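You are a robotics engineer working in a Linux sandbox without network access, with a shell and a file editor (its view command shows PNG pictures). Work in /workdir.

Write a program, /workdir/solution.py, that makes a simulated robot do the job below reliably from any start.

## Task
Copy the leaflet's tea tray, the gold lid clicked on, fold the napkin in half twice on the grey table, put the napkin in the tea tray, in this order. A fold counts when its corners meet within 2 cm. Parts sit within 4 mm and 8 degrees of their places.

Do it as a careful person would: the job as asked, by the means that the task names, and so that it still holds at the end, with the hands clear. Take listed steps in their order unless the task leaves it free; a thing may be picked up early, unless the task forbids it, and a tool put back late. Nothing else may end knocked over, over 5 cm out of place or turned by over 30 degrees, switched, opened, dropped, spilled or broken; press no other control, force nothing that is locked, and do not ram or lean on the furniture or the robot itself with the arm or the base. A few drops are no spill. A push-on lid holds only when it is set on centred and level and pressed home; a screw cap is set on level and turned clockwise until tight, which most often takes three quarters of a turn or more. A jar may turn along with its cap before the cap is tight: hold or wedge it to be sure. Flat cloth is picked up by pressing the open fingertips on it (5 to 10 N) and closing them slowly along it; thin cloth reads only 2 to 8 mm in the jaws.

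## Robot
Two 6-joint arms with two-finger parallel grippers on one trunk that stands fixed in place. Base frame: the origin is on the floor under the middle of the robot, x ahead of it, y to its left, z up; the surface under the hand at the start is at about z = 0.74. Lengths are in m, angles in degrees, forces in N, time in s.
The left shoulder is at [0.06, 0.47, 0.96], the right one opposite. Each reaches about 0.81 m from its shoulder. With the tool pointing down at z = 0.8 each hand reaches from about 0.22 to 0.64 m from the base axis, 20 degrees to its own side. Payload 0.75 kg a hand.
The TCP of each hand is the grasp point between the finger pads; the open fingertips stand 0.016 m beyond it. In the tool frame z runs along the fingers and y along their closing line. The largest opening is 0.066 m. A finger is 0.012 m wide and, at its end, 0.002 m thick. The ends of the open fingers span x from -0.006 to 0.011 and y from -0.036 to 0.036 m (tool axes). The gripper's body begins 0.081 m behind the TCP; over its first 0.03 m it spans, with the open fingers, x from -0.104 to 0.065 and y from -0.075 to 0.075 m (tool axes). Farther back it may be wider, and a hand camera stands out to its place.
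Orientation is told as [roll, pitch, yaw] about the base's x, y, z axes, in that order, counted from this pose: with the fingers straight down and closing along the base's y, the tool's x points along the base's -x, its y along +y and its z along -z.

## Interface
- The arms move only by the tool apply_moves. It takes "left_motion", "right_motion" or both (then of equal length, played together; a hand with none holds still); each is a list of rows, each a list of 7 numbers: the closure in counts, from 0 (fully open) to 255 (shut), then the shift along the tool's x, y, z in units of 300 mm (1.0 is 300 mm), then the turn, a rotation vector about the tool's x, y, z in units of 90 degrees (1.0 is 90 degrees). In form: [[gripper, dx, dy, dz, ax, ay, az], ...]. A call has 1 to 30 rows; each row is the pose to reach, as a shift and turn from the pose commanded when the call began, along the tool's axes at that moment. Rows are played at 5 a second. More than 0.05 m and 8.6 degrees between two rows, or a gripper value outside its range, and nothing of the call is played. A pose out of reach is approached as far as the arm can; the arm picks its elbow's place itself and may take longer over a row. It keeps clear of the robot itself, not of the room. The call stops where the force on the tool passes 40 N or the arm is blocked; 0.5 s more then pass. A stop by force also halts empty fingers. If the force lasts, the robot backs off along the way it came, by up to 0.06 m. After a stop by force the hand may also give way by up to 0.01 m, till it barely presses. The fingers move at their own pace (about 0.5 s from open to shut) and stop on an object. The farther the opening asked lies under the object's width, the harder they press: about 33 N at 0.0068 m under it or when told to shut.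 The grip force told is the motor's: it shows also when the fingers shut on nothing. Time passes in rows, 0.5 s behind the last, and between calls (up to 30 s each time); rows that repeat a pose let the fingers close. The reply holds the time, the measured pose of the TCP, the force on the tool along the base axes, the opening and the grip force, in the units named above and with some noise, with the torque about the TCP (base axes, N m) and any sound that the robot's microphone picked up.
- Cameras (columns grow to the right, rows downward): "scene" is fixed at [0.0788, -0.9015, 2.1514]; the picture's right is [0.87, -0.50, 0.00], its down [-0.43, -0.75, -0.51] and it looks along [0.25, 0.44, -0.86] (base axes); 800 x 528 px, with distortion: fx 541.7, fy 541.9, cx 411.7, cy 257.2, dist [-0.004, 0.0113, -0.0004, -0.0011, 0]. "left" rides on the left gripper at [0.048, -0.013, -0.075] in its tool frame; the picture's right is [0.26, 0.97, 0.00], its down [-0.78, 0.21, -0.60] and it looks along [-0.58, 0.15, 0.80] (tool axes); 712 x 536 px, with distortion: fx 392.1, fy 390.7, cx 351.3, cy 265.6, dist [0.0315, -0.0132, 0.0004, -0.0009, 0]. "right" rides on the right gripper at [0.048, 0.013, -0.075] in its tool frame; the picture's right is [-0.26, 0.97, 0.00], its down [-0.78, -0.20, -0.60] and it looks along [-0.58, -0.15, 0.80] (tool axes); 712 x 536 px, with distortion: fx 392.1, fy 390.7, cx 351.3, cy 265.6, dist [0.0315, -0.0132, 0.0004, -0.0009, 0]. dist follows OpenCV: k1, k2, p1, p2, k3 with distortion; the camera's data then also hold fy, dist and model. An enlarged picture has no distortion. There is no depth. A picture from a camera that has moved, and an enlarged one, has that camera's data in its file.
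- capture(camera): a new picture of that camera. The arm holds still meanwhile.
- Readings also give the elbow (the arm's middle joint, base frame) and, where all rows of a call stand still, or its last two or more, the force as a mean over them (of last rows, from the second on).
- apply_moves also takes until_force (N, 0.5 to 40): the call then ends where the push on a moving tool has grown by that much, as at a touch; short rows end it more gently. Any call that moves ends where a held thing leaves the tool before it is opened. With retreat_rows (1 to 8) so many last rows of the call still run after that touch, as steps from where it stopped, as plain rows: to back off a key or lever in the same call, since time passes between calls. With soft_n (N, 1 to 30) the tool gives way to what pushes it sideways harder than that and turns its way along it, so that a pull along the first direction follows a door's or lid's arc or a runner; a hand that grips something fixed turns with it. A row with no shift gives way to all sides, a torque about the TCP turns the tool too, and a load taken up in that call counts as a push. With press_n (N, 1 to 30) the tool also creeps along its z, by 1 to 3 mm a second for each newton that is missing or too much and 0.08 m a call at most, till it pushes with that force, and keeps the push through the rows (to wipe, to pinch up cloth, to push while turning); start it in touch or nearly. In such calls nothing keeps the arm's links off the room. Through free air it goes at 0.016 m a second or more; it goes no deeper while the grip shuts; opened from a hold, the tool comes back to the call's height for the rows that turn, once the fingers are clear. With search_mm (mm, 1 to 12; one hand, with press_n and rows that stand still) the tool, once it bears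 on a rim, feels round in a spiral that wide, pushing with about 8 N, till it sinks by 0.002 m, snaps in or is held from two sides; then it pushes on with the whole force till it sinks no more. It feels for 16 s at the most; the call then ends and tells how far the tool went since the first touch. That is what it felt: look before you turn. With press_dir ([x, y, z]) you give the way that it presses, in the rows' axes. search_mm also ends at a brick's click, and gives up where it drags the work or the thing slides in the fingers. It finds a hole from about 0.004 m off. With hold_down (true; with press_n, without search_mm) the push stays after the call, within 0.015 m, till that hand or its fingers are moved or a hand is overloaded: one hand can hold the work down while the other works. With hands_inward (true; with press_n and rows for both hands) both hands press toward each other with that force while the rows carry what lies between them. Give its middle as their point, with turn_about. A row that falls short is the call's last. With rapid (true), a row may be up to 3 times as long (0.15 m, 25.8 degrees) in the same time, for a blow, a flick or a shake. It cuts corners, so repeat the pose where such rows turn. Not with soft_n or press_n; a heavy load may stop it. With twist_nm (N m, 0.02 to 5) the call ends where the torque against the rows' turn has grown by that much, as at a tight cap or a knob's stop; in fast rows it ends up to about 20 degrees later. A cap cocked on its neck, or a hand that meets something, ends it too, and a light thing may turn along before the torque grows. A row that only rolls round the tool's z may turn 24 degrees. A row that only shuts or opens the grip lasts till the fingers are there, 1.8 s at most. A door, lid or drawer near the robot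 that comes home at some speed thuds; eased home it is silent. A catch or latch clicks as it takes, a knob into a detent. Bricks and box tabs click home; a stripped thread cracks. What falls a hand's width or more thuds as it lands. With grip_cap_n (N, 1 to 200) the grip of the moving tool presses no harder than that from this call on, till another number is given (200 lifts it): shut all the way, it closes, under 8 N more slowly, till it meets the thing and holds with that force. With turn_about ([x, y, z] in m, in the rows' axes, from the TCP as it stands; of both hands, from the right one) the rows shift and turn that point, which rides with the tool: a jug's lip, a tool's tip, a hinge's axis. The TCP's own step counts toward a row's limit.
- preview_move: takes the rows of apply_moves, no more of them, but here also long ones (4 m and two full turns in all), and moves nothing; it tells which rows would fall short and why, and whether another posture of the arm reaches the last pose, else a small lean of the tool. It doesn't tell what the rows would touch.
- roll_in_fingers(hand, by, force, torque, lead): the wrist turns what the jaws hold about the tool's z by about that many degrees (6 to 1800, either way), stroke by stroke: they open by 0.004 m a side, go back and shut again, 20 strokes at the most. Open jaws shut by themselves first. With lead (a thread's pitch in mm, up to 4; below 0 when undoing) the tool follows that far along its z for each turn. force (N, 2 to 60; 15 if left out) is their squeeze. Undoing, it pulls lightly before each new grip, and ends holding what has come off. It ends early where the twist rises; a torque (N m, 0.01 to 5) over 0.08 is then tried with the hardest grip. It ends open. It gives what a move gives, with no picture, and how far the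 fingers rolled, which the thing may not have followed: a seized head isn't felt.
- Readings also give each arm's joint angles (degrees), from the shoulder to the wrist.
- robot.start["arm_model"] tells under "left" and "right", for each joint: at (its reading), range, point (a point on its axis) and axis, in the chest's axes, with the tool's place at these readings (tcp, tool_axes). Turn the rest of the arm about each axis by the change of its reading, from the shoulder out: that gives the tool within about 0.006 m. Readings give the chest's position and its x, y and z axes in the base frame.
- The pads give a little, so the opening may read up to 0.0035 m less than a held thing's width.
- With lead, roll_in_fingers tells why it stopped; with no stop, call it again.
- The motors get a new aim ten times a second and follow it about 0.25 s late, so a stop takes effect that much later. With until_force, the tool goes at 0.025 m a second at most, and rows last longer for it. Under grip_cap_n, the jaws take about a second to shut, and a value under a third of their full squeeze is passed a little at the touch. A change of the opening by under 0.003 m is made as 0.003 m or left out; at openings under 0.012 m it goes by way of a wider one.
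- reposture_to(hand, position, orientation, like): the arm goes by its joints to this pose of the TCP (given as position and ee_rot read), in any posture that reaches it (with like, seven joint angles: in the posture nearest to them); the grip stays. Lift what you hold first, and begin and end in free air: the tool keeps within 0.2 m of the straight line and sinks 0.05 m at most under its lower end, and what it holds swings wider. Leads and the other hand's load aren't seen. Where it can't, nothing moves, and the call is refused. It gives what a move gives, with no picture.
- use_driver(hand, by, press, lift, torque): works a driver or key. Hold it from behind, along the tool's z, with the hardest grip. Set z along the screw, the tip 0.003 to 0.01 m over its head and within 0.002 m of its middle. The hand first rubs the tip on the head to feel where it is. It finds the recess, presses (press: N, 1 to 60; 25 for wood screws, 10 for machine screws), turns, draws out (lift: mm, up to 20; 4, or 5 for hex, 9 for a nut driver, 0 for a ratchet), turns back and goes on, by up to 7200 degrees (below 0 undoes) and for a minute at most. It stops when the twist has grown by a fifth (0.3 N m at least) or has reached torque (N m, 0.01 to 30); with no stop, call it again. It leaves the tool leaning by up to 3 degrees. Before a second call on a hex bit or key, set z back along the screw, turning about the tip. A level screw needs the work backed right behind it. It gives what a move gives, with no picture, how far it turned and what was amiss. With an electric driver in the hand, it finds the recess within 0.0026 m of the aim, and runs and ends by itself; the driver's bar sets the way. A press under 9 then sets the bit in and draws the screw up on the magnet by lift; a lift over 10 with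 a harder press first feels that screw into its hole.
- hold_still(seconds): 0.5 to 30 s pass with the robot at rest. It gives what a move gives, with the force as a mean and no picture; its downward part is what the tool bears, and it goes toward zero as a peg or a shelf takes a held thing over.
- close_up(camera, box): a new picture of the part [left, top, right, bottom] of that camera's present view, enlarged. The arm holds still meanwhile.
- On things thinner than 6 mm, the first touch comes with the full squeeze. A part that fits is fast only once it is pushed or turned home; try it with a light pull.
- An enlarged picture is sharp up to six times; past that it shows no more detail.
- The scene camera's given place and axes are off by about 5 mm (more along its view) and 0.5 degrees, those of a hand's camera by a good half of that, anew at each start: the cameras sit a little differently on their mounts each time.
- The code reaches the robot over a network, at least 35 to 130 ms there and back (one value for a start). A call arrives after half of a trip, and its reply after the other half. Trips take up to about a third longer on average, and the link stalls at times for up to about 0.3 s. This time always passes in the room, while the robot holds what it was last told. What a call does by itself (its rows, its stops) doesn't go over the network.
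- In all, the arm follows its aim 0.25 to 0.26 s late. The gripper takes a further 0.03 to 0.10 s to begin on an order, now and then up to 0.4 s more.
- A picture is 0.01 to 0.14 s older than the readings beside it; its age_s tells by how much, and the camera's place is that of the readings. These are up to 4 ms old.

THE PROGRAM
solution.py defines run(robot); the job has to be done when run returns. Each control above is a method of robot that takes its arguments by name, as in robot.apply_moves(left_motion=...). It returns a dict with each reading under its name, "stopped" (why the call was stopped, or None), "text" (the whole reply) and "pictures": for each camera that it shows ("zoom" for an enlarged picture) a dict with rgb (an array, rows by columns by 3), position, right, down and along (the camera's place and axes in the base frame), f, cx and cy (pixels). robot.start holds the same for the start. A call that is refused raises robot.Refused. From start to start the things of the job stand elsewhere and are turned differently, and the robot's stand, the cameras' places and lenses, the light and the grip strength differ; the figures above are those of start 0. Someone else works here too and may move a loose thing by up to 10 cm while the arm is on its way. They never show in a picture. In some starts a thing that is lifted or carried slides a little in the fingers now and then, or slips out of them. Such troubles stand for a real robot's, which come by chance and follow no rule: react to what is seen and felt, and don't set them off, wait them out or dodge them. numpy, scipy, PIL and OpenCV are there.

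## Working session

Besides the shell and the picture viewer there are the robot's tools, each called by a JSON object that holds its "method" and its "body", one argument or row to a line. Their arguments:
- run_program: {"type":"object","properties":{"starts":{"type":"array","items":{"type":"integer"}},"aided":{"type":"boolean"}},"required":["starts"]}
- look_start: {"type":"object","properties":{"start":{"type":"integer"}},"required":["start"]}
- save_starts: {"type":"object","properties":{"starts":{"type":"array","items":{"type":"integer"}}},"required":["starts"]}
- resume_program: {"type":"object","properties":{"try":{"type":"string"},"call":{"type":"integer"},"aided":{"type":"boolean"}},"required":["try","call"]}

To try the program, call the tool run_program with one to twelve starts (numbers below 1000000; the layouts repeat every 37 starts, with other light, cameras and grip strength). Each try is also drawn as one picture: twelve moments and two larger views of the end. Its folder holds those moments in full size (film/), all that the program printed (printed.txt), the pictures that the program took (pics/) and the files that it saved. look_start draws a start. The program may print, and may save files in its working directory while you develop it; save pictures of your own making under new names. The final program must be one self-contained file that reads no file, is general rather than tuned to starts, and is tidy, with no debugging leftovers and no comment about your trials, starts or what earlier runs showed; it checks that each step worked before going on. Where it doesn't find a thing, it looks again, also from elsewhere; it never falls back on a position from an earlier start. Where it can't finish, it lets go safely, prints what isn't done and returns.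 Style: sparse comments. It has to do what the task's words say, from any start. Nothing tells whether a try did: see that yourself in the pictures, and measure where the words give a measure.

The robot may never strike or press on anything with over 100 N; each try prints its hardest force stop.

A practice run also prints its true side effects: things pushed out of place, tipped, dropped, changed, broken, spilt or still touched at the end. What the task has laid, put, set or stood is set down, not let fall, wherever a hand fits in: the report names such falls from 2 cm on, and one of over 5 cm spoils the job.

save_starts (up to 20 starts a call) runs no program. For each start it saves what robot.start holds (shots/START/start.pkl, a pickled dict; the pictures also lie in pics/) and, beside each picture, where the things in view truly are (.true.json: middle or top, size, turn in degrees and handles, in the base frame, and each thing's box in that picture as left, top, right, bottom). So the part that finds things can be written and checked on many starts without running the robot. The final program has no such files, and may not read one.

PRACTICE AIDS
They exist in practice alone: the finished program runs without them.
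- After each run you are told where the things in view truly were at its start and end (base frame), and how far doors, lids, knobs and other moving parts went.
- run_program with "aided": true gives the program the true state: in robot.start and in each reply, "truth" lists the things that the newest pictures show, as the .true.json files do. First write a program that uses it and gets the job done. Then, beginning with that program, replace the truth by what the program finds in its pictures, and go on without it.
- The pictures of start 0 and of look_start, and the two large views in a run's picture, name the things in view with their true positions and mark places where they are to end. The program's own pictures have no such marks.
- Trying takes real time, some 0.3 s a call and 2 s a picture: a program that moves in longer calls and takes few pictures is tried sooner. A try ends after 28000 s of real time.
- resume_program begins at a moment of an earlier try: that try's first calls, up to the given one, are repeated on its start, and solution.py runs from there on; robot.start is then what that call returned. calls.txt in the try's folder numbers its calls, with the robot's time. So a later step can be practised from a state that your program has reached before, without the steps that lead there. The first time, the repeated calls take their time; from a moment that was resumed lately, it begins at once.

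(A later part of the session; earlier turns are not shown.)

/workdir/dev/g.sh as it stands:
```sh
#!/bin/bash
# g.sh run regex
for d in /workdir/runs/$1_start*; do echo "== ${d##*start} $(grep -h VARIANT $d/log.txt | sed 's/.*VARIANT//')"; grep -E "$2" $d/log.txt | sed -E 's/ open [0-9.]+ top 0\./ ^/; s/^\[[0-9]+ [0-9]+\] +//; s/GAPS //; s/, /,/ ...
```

```bash
cd /workdir; dev/g.sh 037 "FOLD 1|bulge|2 pressed|2 pinched|2 hang |FOLD 2|open" 130 | grep -A9 -E "== (160|382|197)"; echo; dev/g.sh 026 "FOLD 1|FOLD 2|hang|bulge" 130; cat dev/zs.py dev/pk.py dev/pt.py
```

```text
== 160  {'t1': 0.003, 'spin': 0, 'lean': 33, 'inset': 0.0075, 't2': 0.001, 'dl': 0}
FOLD 1 [[5,-8,0],[6,-7,0],[-10,-344,0],[-9,-343,0]] ^755
bulge 7 crease 8 width 168 skew -6.3
2 pressed [[5,-8,0],[6,-7,0],[-9,-343,0],[-8,-342,0]] ^756
2 pinched [[3,-6,0],[3,-1,0],[-7,-308,0],[-7,-303,0]] ^771
open [0.004,0.0047] [[0,-2],[0.9,2.3]]
2 hang0 [[12,-1,-3],[1,8,-5],[12,-29,1],[1,-20,-1]] ^946
open [0.0018,0.004] 0
2 hang [[18,-2,-6],[4,8,-5],[10,-24,-3],[-4,-14,-2]] ^921
2 laid [[17,1,0],[5,11,0],[10,-17,0],[-2,-7,0]] ^778
--
== 197  {'t1': 0.003, 'spin': 0, 'lean': 36, 'inset': 0.016, 't2': 0.001, 'dl': 0}
FOLD 1 [[5,-8,0],[7,-8,0],[-4,-344,0],[-2,-344,0]] ^755
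bulge 8.5 crease 6.9 width 167 skew -4.7
2 pressed [[4,-7,0],[6,-7,0],[-5,-341,0],[-3,-341,0]] ^756
2 pinched [[1,-9,-1],[5,-7,0],[-39,-324,-1],[-35,-322,0]] ^773
open [0.0059,0] [[0.3,-1.4],[2.2,1.6]]
2 hang0 [[4,15,0],[47,-23,0],[-18,-70,0],[25,-108,0]] ^946
open [0.0015,0] 0
2 hang [[-10,16,0],[57,-18,0],[-22,-43,0],[45,-77,0]] ^918
2 laid [[1,18,-1],[39,-16,-1],[-39,-59,-16],[-1,-93,-16]] ^793
--
== 382  {'t1': 0.0, 'spin': 0, 'lean': 33, 'inset': 0.0075, 't2': 0.001, 'dl': 0}
FOLD 1 [[4,-8,0],[5,-8,0],[-17,-344,0],[-16,-344,0]] ^754
bulge 8.1 crease 7.9 width 167 skew -5.6
2 pressed [[5,-8,0],[6,-8,0],[-17,-342,0],[-16,-342,0]] ^756
2 pinched [[7,-5,0],[2,-5,0],[-7,-302,0],[-12,-302,0]] ^769
open [0.007,0.0076] [[1.3,-0.1],[1.1,0.4]]
2 hang0 [[16,-1,-4],[5,0,-14],[4,-28,9],[-7,-27,-1]] ^947
open [0.0017,0.0028] 0
2 hang [[18,-1,-5],[6,5,-13],[-3,-26,6],[-15,-20,-2]] ^918
2 laid [[19,1,1],[5,22,0],[8,-21,0],[-6,0,-1]] ^778

== 12  speed 0.05 depth 0.034 roll 2.5
1 hang [[262,250,752],[246,-93,748],[254,-102,750],[277,240,753]] 0.09 0.919 {}
hang right tips [255,-77,905] open 0.002 F [0.4,0.5,1.1] roll -0
hang left tips [254,233,905] open 0.0017 F [0.5,-0.2,1.1] roll 0
FOLD 1 [[3,-8,-1],[4,-9,-1],[-9,-342,0],[-8,-343,0]] ^756
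2 hang [[16,-3,-10],[4,4,-2],[29,-35,-11],[17,-28,-3]] ^927
hang right tips [336,179,909] open 0.002 F [-0.5,-4.3,0.4] roll 28
hang left tips [480,180,905] open 0.0017 F [-0.8,0,0.9] roll 0.1
FOLD 2 [[21,5,0],[7,8,0],[34,-15,0],[20,-12,0]] ^765
== 123  speed 0.03 depth 0.045 roll 4.0
1 hang [[248,253,752],[245,-90,749],[248,-99,750],[255,244,752]] 0.09 0.918 {}
hang right tips [255,-76,906] open 0.002 F [0.9,1.6,1.1] roll -0.1
hang left tips [255,232,906] open 0.002 F [1,-0.3,1.7] roll -0.1
FOLD 1 [[2,-8,-1],[6,-8,0],[-10,-344,-1],[-6,-344,0]] ^754
2 hang [[14,-2,-8],[0,1,-6],[18,-38,-3],[4,-35,-1]] ^922
hang right tips [325,179,907] open 0.0034 F [-2.1,-9.5,-0.4] roll 26.9
hang left tips [468,181,904] open 0.0018 F [0.8,-0.6,1.2] roll 0.3
FOLD 2 [[13,3,-1],[-5,13,1],[23,-13,-3],[5,-3,-1]] ^782
== 160  speed 0.014 depth 0.034 roll 4.0
1 hang [[252,252,751],[245,-91,747],[250,-100,750],[271,242,752]] 0.09 0.918 {}
hang right tips [255,-76,906] open 0.0022 F [0.6,0.6,1.4] roll 0
hang left tips [254,231,906] open 0.0022 F [0.5,0.4,1.3] roll 0
FOLD 1 [[1,-8,-1],[4,-8,-1],[-11,-344,0],[-8,-344,0]] ^755
2 hang [[4,-3,5],[10,8,-14],[6,-41,13],[12,-30,-6]] ^922
hang right tips [325,178,907] open 0.0018 F [-1.8,-9.7,-1] roll 26.9
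hang left tips [469,181,906] open 0.0018 F [0.2,-0.5,1.3] roll -0
FOLD 2 [[-2,-20,0],[11,56,0],[2,-82,0],[15,-6,0]] ^769
== 197  speed 0.03 depth 0.034 roll 0.0
1 hang [[261,252,750],[243,-91,748],[244,-99,751],[278,242,751]] 0.1 0.917 {}
hang right tips [253,-78,905] open 0.0019 F [0,0.8,2] roll 0
hang left tips [255,233,904] open 0.0015 F [-0.4,0.5,1.8] roll 0.1
FOLD 1 [[2,-7,-1],[5,-8,0],[-12,-343,-1],[-9,-344,0]] ^755
2 hang [[4,-6,2],[-8,5,1],[5,-23,-6],[-7,-12,-7]] ^918
hang right tips [322,180,905] open 0.0019 F [-2.2,-9.7,-0.5] roll 27
hang left tips [468,182,906] open 0.0015 F [0.3,-0.7,1.7] roll -0
FOLD 2 [[5,-8,0],[-10,8,1],[14,-19,-1],[-1,-3,0]] ^768
== 234  speed 0.05 depth 0.034 roll 4.0
1 hang [[250,253,753],[246,-90,747],[250,-99,750],[259,243,752]] 0.08 0.919 {}
hang right tips [254,-76,905] open 0.0019 F [0.6,0.4,0.8] roll -0.1
hang left tips [255,232,906] open 0.0019 F [0.6,0.2,2.3] roll 0.2
FOLD 1 [[2,-9,-1],[7,-9,0],[-6,-344,-1],[-1,-344,0]] ^756
2 hang [[10,0,-7],[1,-1,-12],[14,-32,3],[5,-33,-2]] ^921
hang right tips [326,179,904] open 0.0024 F [0,-2.4,1.2] roll 27.8
hang left tips [472,182,906] open 0.0017 F [0.7,0.5,1] roll 0.3
FOLD 2 [[15,1,0],[-6,18,1],[27,-19,-1],[6,-2,0]] ^775
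== 271  speed 0.014 depth 0.034 roll 0.0
1 hang [[259,254,751],[245,-89,746],[250,-98,750],[278,243,753]] 0.09 0.918 {}
hang right tips [253,-76,904] open 0.002 F [0.2,0.3,2.8] roll 0.2
hang left tips [255,231,905] open 0.0017 F [0.4,-0.1,2.6] roll -0.1
FOLD 1 [[5,-8,0],[5,-8,0],[-13,-343,0],[-13,-343,0]] ^755
2 hang [[7,-2,2],[-7,6,0],[26,-53,-7],[12,-45,-9]] ^918
hang right tips [330,179,903] open 0.0022 F [0.4,-2.7,0.9] roll 27.8
hang left tips [475,179,905] open 0.0017 F [-0.1,-0.2,1.7] roll 0.1
FOLD 2 [[7,-6,2],[0,18,0],[23,-53,0],[16,-29,-2]] ^765
== 308  speed 0.05 depth 0.04 roll 4.0
1 hang [[264,253,752],[246,-90,748],[253,-101,751],[276,242,753]] 0.09 0.919 {}
hang right tips [254,-76,905] open 0.0022 F [1.2,-0.3,1.5] roll 0.1
hang left tips [254,232,906] open 0.0018 F [-0.3,-1.1,1.7] roll -0.1
FOLD 1 [[5,-8,0],[6,-9,0],[-8,-343,0],[-7,-344,0]] ^755
2 hang [[11,-1,-6],[6,0,-13],[10,-30,5],[5,-29,-2]] ^922
hang right tips [331,180,906] open 0.0036 F [0.1,0.4,2.3] roll 27.8
hang left tips [476,182,907] open 0.0018 F [1,-0.6,1.7] roll 0
FOLD 2 [[12,2,-1],[3,19,0],[14,-17,-2],[5,0,-1]] ^774
== 345  speed 0.08 depth 0.045 roll 4.0
1 hang [[250,252,751],[245,-91,748],[256,-100,751],[270,243,753]] 0.07 0.919 {}
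hang right tips [252,-75,906] open 0.002 F [0.2,0.5,1.2] roll -0.1
hang left tips [255,231,905] open 0.0019 F [1.4,-0.7,1.4] roll -0.2
FOLD 1 [[6,-10,0],[6,-9,-1],[-4,-344,1],[-4,-343,0]] ^757
2 hang [[20,-6,-7],[1,0,-11],[11,-16,3],[-8,-10,-1]] ^922
hang right tips [329,180,906] open 0.0027 F [0.1,0.7,1.7] roll 28
hang left tips [474,180,906] open 0.0018 F [0.2,-0.7,1.6] roll 0.1
FOLD 2 [[17,1,1],[7,30,0],[9,-29,0],[-1,0,-1]] ^766
== 49  speed 0.05 depth 0.04 roll 2.5
1 hang [[265,251,753],[250,-92,750],[272,-101,750],[284,240,754]] 0.12 0.919 {}
hang right tips [255,-72,911] open 0.0022 F [-0.2,-0.5,2.1] roll 0.1
hang left tips [254,228,907] open 0.002 F [-0.8,-0.8,1.8] roll 0.2
FOLD 1 [[4,-9,-1],[2,-9,-1],[-5,-343,0],[-7,-343,0]] ^756
2 hang [[20,-4,-2],[7,3,0],[9,-45,-7],[-4,-38,-5]] ^92
hang right tips [327,181,915] open 0.0015 F [-1.2,-6.4,0.9] roll 28
hang left tips [468,181,908] open 0.0022 F [1,0.1,1.5] roll 0.1
FOLD 2 [[16,-4,1],[1,5,0],[23,-9,0],[8,0,-1]] ^772
== 86  speed 0.08 depth 0.045 roll 2.5
1 hang [[262,254,753],[243,-88,748],[250,-98,750],[270,245,753]] 0.09 0.919 {}
hang right tips [255,-75,905] open 0.002 F [0.1,-0.4,1.7] roll 0.1
hang left tips [254,232,906] open 0.0017 F [0.8,0.8,1.4] roll 0.2
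FOLD 1 [[3,-8,-1],[5,-9,-1],[-9,-343,0],[-7,-344,0]] ^755
2 hang [[20,0,-7],[-1,7,-6],[16,-36,-4],[-5,-29,-3]] ^917
hang right tips [328,179,902] open 0.0024 F [-1,-7.1,-0.4] roll 27.5
hang left tips [473,182,904] open 0.0017 F [-0.9,0.9,0.1] roll 0.3
FOLD 2 [[18,2,1],[3,13,0],[13,-11,0],[-2,0,-1]] ^772
# zs.py out run idx[,idx] [cols width]: the idx-th zoom pictures of every start of a run
import sys,glob
from PIL import Image,ImageDraw
out,run,idx=sys.argv[1:4]; cols=int(sys.argv[4]) if len(sys.argv)>4 else 5; W=int(sys.argv[5]) if len(sys.argv)>5 else 390; H=W*2//3
ims=[]
for i in map(int,idx.split(',')):
    for d in sorted(glob.glob(f'/workdir/runs/{run}_start*')):
        z=sorted(glob.glob(d+'/pics/*_zoom.png'))
        im=Image.open(z[i]).convert('RGB').resize((W,H)) if -len(z)<=i<len(z) else Image.new('RGB',(W,H))
        ImageDraw.Draw(im).text((4,4),d.split('start')[-1]+' #%d'%i,fill=(0,0,255)); ims.append(im)
m=Image.new('RGB',(cols*W,-(-len(ims)//cols)*H))
for i,im in enumerate(ims): m.paste(im,(i%cols*W,i//cols*H))
m.save(out,quality=88)
import sys,pickle,cv2,numpy as np
# pk.py out cols width crop(x0,y0,x1,y1 or -) run:lo-hi[:cam] ...
out,cols,w,crop=sys.argv[1],int(sys.argv[2]),int(sys.argv[3]),sys.argv[4]; ims=[]
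for spec in sys.argv[5:]:
    p=spec.split(':'); L=pickle.load(open('/workdir/runs/%s/log.pkl'%p[0].replace('_','_start'),'rb'))
    ns=[n for r in p[1].split(',') for n in range(int(r.split('-')[0]),int(r.split('-')[-1])+1)]
    for name,kw,d,l in L:
        if d.get('n') in ns and name in('capture','close_up'):
            for c,pic in d['pictures'].items():
                if len(p)>2 and c[0] not in p[2]: continue
                im=cv2.imdecode(np.frombuffer(pic['rgb'],np.uint8),1)[:,:,::-1]
                if crop!='-' and c!='zoom': x0,y0,x1,y1=map(int,crop.split(',')); im=im[y0:y1,x0:x1]
                h=int(w*.75); s=min(w/im.shape[1],h/im.shape[0]); im=cv2.resize(im,None,fx=s,fy=s,interpolation=cv2.INTER_AREA if s<1 else cv2.INTER_CUBIC)
                t=np.zeros((h,w,3),np.uint8); t[:min(h,im.shape[0]),:min(w,im.shape[1])]=im[:h,:w]; cv2.putText(t,'%s %d %s'%(p[0],d['n'],c[0]),(4,14),0,.45,(255,0,0),1); ims.append(t)
while len(ims)%cols: ims.append(np.zeros_like(ims[0]))
cv2.imwrite(out,np.vstack([np.hstack(ims[i:i+cols]) for i in range(0,len(ims),cols)]),[1,90]); print(len(ims))
import sys,pickle,re,subprocess
# pt.py out cols width crop RUN starts "from-tag" count [cams]: the pictures from the log line with that tag on
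out,cols,w,crop,run,starts,tag,count=sys.argv[1:9]; cams=sys.argv[9] if len(sys.argv)>9 else 'lrz'; spec=[]
for s in starts.split(','):
    n=[int(l[1:].split()[0]) for l in open(f'/workdir/runs/{run}_start{s}/log.txt') if re.search(tag,l)]
    if not n: continue
    L=pickle.load(open(f'/workdir/runs/{run}_start{s}/log.pkl','rb'))
    ns=[d['n'] for name,kw,d,l in L if name in('capture','close_up') and d.get('n',0)>=n[0] and any(c[0] in cams for c in d['pictures'])][:int(count)]
    spec.append(f'{run}_{s}:'+','.join(map(str,ns)))
subprocess.run(['python','/workdir/dev/pk.py',out,cols,w,crop]+spec)
```

```bash
cd /workdir; python dev/pt.py dev/n063.jpg 3 640 - 037 160,382 "FOLD 1" 3 lrz; python dev/pt.py dev/n064.jpg 3 640 - 037 160,382 "2 laid" 3 lrz
```

```text
6
6
```

View /workdir/dev/n063.jpg

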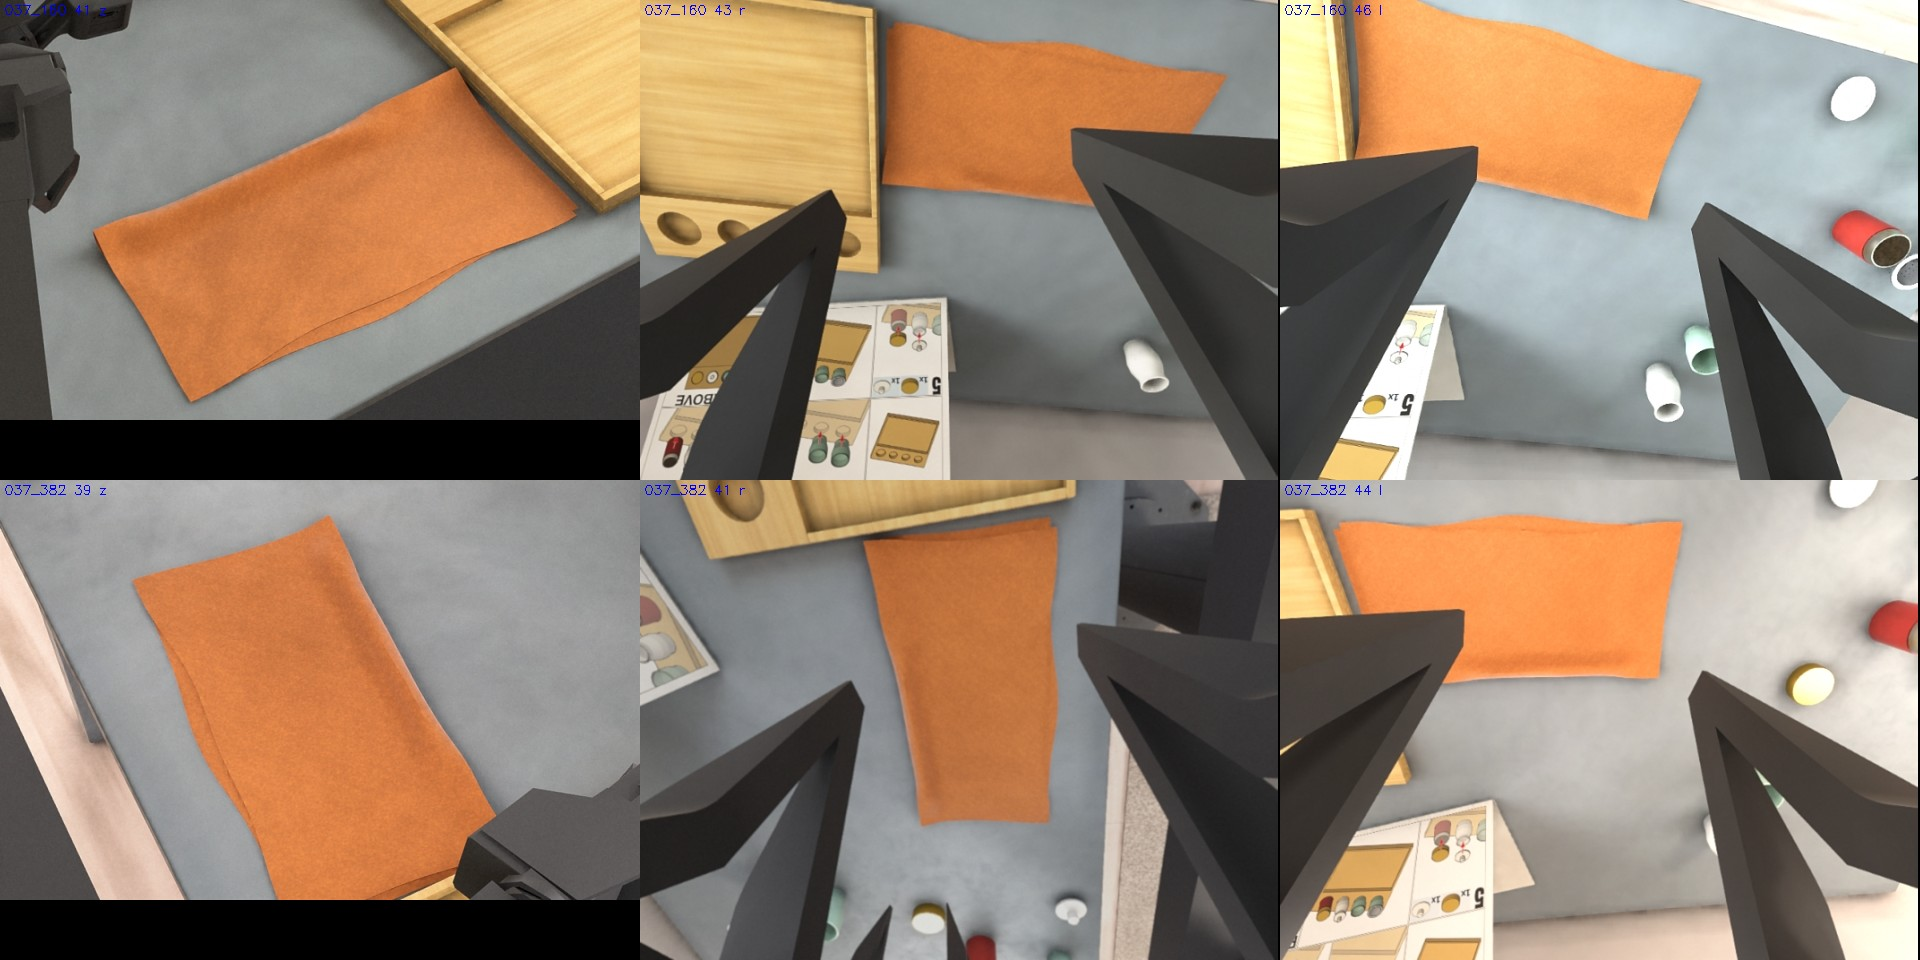

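View /workdir/dev/n064.jpg

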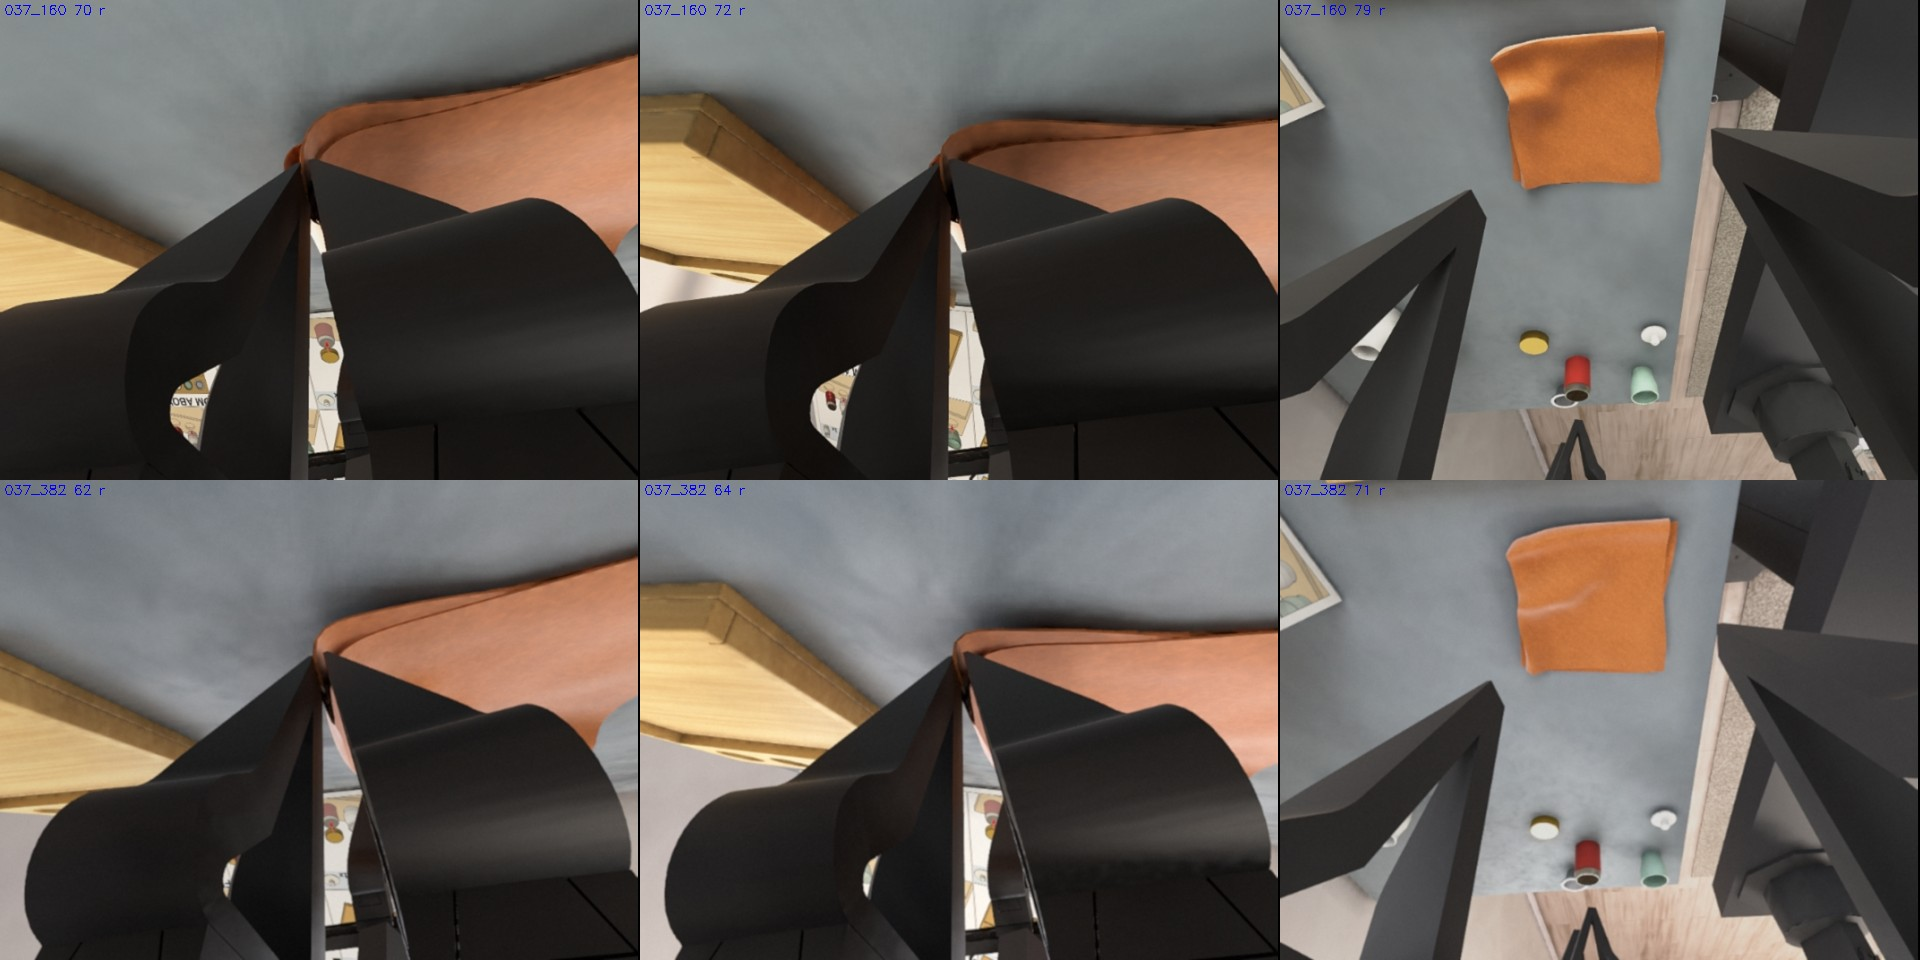

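```bash
cd /workdir; cat dev/m4.py; sed -n '/^def transfer/,/^def main/p' runs/026_start12/solution.py | head -50; dev/g.sh 026 "PINCH 3|pinched|rim|laid|END|TRAY" 120 | head -60
```

```text
exec(open('/workdir/dev/lab.py').read()); exec(open('/workdir/dev/mock.py').read()); exec(open('/workdir/dev/util.py').read())
for f in ('c_arm','d_job','e_cloth'): exec(compile(open(f'/workdir/src/{f}.py').read(),f,'exec'))
exec(compile(open('/workdir/dev/%s.py'%sys.argv[2]).read(),sys.argv[2],'exec'))
import os
if 'K' in os.environ: KK=int(os.environ['K'])
m=Mock(int(sys.argv[1])); t0=time.time()
def LOG(*a): print('[%d %.0f]'%(m.n,m.t),*a)
def zoom_at(*a): pass
def nap(*a): pass
def own(r): return None
def gaps(r,tag): LOG(tag,[(a.tips()*1000).round().tolist() for a in r.bench.arms],[round(float(np.degrees(np.arcsin(a.pose()[1][0,2])))) for a in r.bench.arms])
_grip=m.grip
def grip(h,g): _grip(h,g); m.op[h]=max(m.op[h],.002)
m.grip=grip
def rect(c,hx,hy): m.nap=np.c_[np.array(c)+box_corners([-hx,-hy],[hx,hy]),[.741]*4]
def wrap(name,after):
    f=getattr(Napkin,name)
    def g(s,*a,**k): r=f(s,*a,**k); after(*a); return r
    setattr(Napkin,name,g)
wrap('spin',lambda c,d,g,a,*k:rect(g,.1715 if k[0]>.08 else .086,.086))
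_pe=Napkin.pinch_end
def pe(s,*a):
    global orange
    o=orange; orange=lambda v,c:-np.ones(c.shape[:-1]) if c.shape[:2]==(5,5) else o(v,c)
    try: return _pe(s,*a)
    finally: orange=o
Napkin.pinch_end=pe
_di=Arm.drawn_in
def di(s,p,ax):
    q=_di(s,p,ax)
    if norm(q[0]-p)>.002: print('DRAWN IN',s.side,m.n,(p*1000).round(),round(norm(q[0]-p)*1000))
    return q
Arm.drawn_in=di
def _box(x,y,z,d=.008): return np.stack(np.meshgrid(*[np.linspace(a,b,2+int((b-a)/d)) for a,b in(x,y,z)]),-1).reshape(-1,3)
_body=np.vstack([_box((-.028,.028),(-.075,.075),(-.111,-.075)),_box((-.104,-.02),(-.022,.022),(-.16,-.1)),_box((.03,.065),(-.025,.025),(-.09,-.06)),_box((-.03,.03),(-.035,.035),(-.21,-.11))])
from scipy.spatial import cKDTree
_go=m.go; low=[1,0]
def go2(h,pose):
    _go(h,pose); P=[]
    for k in('left','right'):
        t=m.tool(k); P.append(t[0]+np.vstack([_body,hand_points(m.op[k])[:108]])@t[1].T)
    d=cKDTree(P[0]).query(P[1])[0].min() if norm(P[0].mean(0)-P[1].mean(0))<.35 else 1
    if d<.02 and (m.n!=low[1] or d<low[0]-.003): print('HANDGAP',m.n,round(d*1000)); low[:]=d,m.n
    if np.degrees(m.q[h][4])<14: print('Q5',h,m.n,np.degrees(m.q[h]).round())
m.go=go2
main(m)
print('real',time.time()-t0,'sim',m.t,'calls',m.n)
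def transfer(robot,b,mid,depth,tilt,lift=.04):
    R=b.right
    o=outline_from(b,R,mid+box_corners((-.1,-.1),(.1,.1)),60); c=o.corners(); LOG('corners',(c*1000).round().tolist(),'unseen',len(o.unseen))
    u=unit(c[1]-c[0]); v=np.array([-u[1],u[0]]); hd=np.degrees(np.arctan2(u[1],u[0])); E=(c[0]+c[1])/2
    band=(o.rim[abs((o.rim-E)@u)<.02]-E)@v; E=E+v*np.median(band[band<.08]); op=depth+.016
    ax=turn(at(u,0)*np.radians(tilt))@hand_axes(hd,10)
    P=at(E+(depth-op/2)*v,CLOTH_Z+.003); R.open_to(op)
    b.travel(R,(P+.05*UP-ax@PINCH,ax)); R.resync(); R.look()
    go([R],[{R:(P+.016*UP,ax)}],.012); R.settle(P+.012*UP-ax@PINCH,ax,.0012,2); go([R],[{R:(P+.001*UP,ax)}],.003)
    press([R],{R:5}); R.look(); say(R,'  pressed'); gaps(robot,'3 pressed')
    p0,a0=forward(R.side,R.aim); n=11; rows=[]; inner=tips(R)[:2]+v*op/2
    for t in np.arange(0,n+1)/n:
        rows.append([float(255*(1-op*(1-t)/.066)),*(a0.T@at(v,0)*(op/2-.002)*min(t+1.5/n,1)/.3).tolist(),0,0,0])
    R.grip=255.; R.feel(rows); say(R,'PINCH 3'); LOG('  inner moved',((tips(R)[:2]+v*R.read('opening')/2-inner)*1000).round(1)); R.look(); gaps(robot,'3 pinched'); T=tips(R)[:2]
    go([R],[{R:(at(T,.76),ax)}],.008); R.resync()
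    go([R],[{R:(at(T-.01*v,.74+lift),ax)}],.012); R.look(); say(R,'  half'); zoom_at(robot,at(mid,.76),.11); gaps(robot,'3 half')
    basin=b.tray.place[:2]-.043*X; rim=b.tray.place[1]+.15; end=basin-Y*(.105-depth); roll=lambda t:turn(np.radians([t,0,0]))@hand_axes(0,10); ax=roll(max(tilt,15))
    go([R],[{R:(np.array([basin[0],min(rim+.03,T[1]-.05),.74+lift]),ax)},{R:(np.array([basin[0],rim-.06,.745+lift]),ax)}],.01); R.look(); zoom_at(robot,np.array([basin[0],rim,.76]),.12); gaps(robot,'3 rim')
    go([R],[{R:(at(end+.04*Y,.746+lift*.8),ax)},{R:(at(end,.76),roll(30))}],.01); R.look(); gaps(robot,'3 laid')
    R.set_opening(.018); go([R],[{R:(at(end-depth*Y,.775),roll(30))},{R:(at(end-(depth+.01)*Y,.82),roll(20))}],.008)
    R.open_to(.066); R.move((R.pose()[0]+[0,-.05,.1],R.pose()[1])); R.look(); zoom_at(robot,at(basin,.75),.12); gaps(robot,'END'); nap(robot,'  ')
== 12  speed 0.05 depth 0.034 roll 2.5
pinched [[307,268,741],[302,-76,741],[601,-85,741],[605,259,741]] 0.91 0.757 {}
pinched [[298,-9,0],[299,-9,0],[-5,-344,0],[-4,-344,0]] ^757
laid right tips [470,-77,756] open 0.002 F [-4.5,-3.4,1.9] roll 7.9
1 laid [[3,-8,-1],[4,-9,-1],[-9,-342,0],[-8,-343,0]] ^77
pinched [[334,228,742],[333,-76,741],[333,-79,741],[334,222,741]] 0.45 0.779 {}
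pinched [[0,-6,-1],[0,-3,0],[-1,-304,-1],[-1,-301,0]] ^779
laid right tips [335,-47,759] open 0.002 F [1,1.8,2.4] roll 0
laid left tips [480,-47,761] open 0.0017 F [4.1,-5.8,-1.7] roll -20.7
2 laid [[20,6,0],[7,8,0],[33,-15,0],[20,-13,0]] ^778
PINCH 3 right tips [429,-46,743] open 0.0049 F [-1.4,-5.1,9] roll 2.2
3 pinched [[20,10,0],[6,8,0],[35,-8,0],[21,-10,0]] ^783
3 rim [[27,13,0],[7,7,0],[39,-6,0],[19,-12,0]] ^817
3 laid [[24,14,0],[9,8,0],[36,-5,0],[21,-11,0]] ^786
END [[24,14,0],[8,7,0],[37,-5,0],[21,-12,0]] ^77
== 123  speed 0.03 depth 0.045 roll 4.0
pinched [[306,268,741],[303,-76,741],[604,-83,741],[602,261,741]] 0.91 0.757 {}
pinched [[296,-7,0],[301,-7,0],[-3,-344,0],[2,-344,0]] ^757
laid right tips [470,-77,756] open 0.002 F [-5.4,-3.6,1] roll 7.8
1 laid [[2,-8,-1],[5,-8,0],[-9,-344,-1],[-6,-344,0]] ^77
pinched [[322,234,741],[314,-70,741],[316,-73,741],[327,229,741]] 0.44 0.769 {}
pinched [[5,-5,0],[2,-3,0],[-8,-304,0],[-11,-302,0]] ^769
laid right tips [323,-47,757] open 0.0027 F [-0.1,-1,0.4] roll 0.2
laid left tips [468,-46,761] open 0.0018 F [3.8,-4.6,-0.7] roll -17.7
2 laid [[13,4,-1],[-5,13,0],[23,-13,-2],[5,-4,-1]] ^779
PINCH 3 right tips [404,-34,743] open 0.0034 F [-1.4,-5.8,7.9] roll 3.5
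3 pinched [[12,8,-1],[-7,14,0],[25,-8,-1],[6,-2,0]] ^777
3 rim [[19,11,-2],[-2,15,0],[26,-5,-2],[5,-1,0]] ^804
3 laid [[22,15,-2],[-1,13,0],[28,1,-3],[5,-1,-1]] ^782
END [[23,13,1],[0,13,0],[28,-1,0],[5,-1,-1]] ^772
== 160  speed 0.014 depth 0.034 roll 4.0
pinched [[308,269,741],[302,-75,741],[602,-84,741],[605,260,741]] 0.91 0.757 {}
pinched [[297,-9,0],[300,-9,0],[-6,-344,0],[-3,-344,0]] ^757
laid right tips [470,-75,755] open 0.0022 F [-5.9,-3.6,1.3] roll 7.9
1 laid [[1,-8,-1],[3,-8,-1],[-10,-344,0],[-8,-344,0]] ^769
pinched [[325,234,742],[317,-69,741],[320,-74,741],[326,226,741]] 0.46 0.773 {}
pinched [[1,-8,-1],[3,-5,0],[-8,-303,-1],[-6,-300,0]] ^773
laid right tips [323,-46,758] open 0.0018 F [-0.1,0.4,1.3] roll 0.2
laid left tips [468,-45,758] open 0.0018 F [6.4,-9,-2] roll -17.8
2 laid [[1,-20,0],[11,57,0],[5,-84,0],[15,-7,0]] ^775
PINCH 3 right tips [408,-51,743] open 0.0029 F [-1.8,-5.1,7.9] roll 3.7
3 pinched [[-1,-16,0],[10,51,0],[3,-72,0],[14,-5,0]] ^781
3 rim [[8,0,0],[14,31,0],[9,-34,0],[15,-3,0]] ^814
3 laid [[9,0,0],[13,30,0],[11,-31,0],[15,-1,0]] ^792
END [[9,0,0],[13,30,0],[11,-32,0],[15,-2,0]] ^776
== 197  speed 0.03 depth 0.034 roll 0.0
pinched [[304,267,741],[303,-77,741],[602,-84,741],[605,260,741]] 0.91 0.757 {}
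pinched [[301,-7,0],[299,-7,0],[-1,-344,0],[-3,-344,0]] ^757
laid right tips [469,-77,754] open 0.0019 F [-5.9,-3.3,2.3] roll 7.8
1 laid [[2,-7,-1],[4,-8,0],[-11,-343,-1],[-9,-344,0]] ^769
pinched [[327,240,741],[319,-73,741],[322,-78,741],[324,226,741]] 0.44 0.783 {}
pinched [[-3,-14,0],[3,-5,0],[-8,-313,0],[-2,-304,0]] ^783
laid right tips [321,-45,757] open 0.0015 F [0.1,-0.1,0.8] roll 0
laid left tips [469,-45,762] open 0.0019 F [-5.6,7.8,2.5] roll -16.7
2 laid [[7,-5,-1],[-11,8,1],[16,-16,-2],[-2,-3,0]] ^776
PINCH 3 right tips [405,-41,743] open 0.004 F [-2.1,-5,8.3] roll -0.5
3 pinched [[8,-2,-1],[-10,8,0],[17,-13,-2],[-1,-3,-1]] ^77
3 rim [[11,9,-1],[-9,5,1],[18,1,-2],[-2,-3,0]] ^801
3 laid [[15,11,-1],[-8,3,1],[21,7,-2],[-2,-1,0]] ^784
END [[15,10,-1],[-8,3,1],[22,6,-2],[-1,-1,0]] ^779
```

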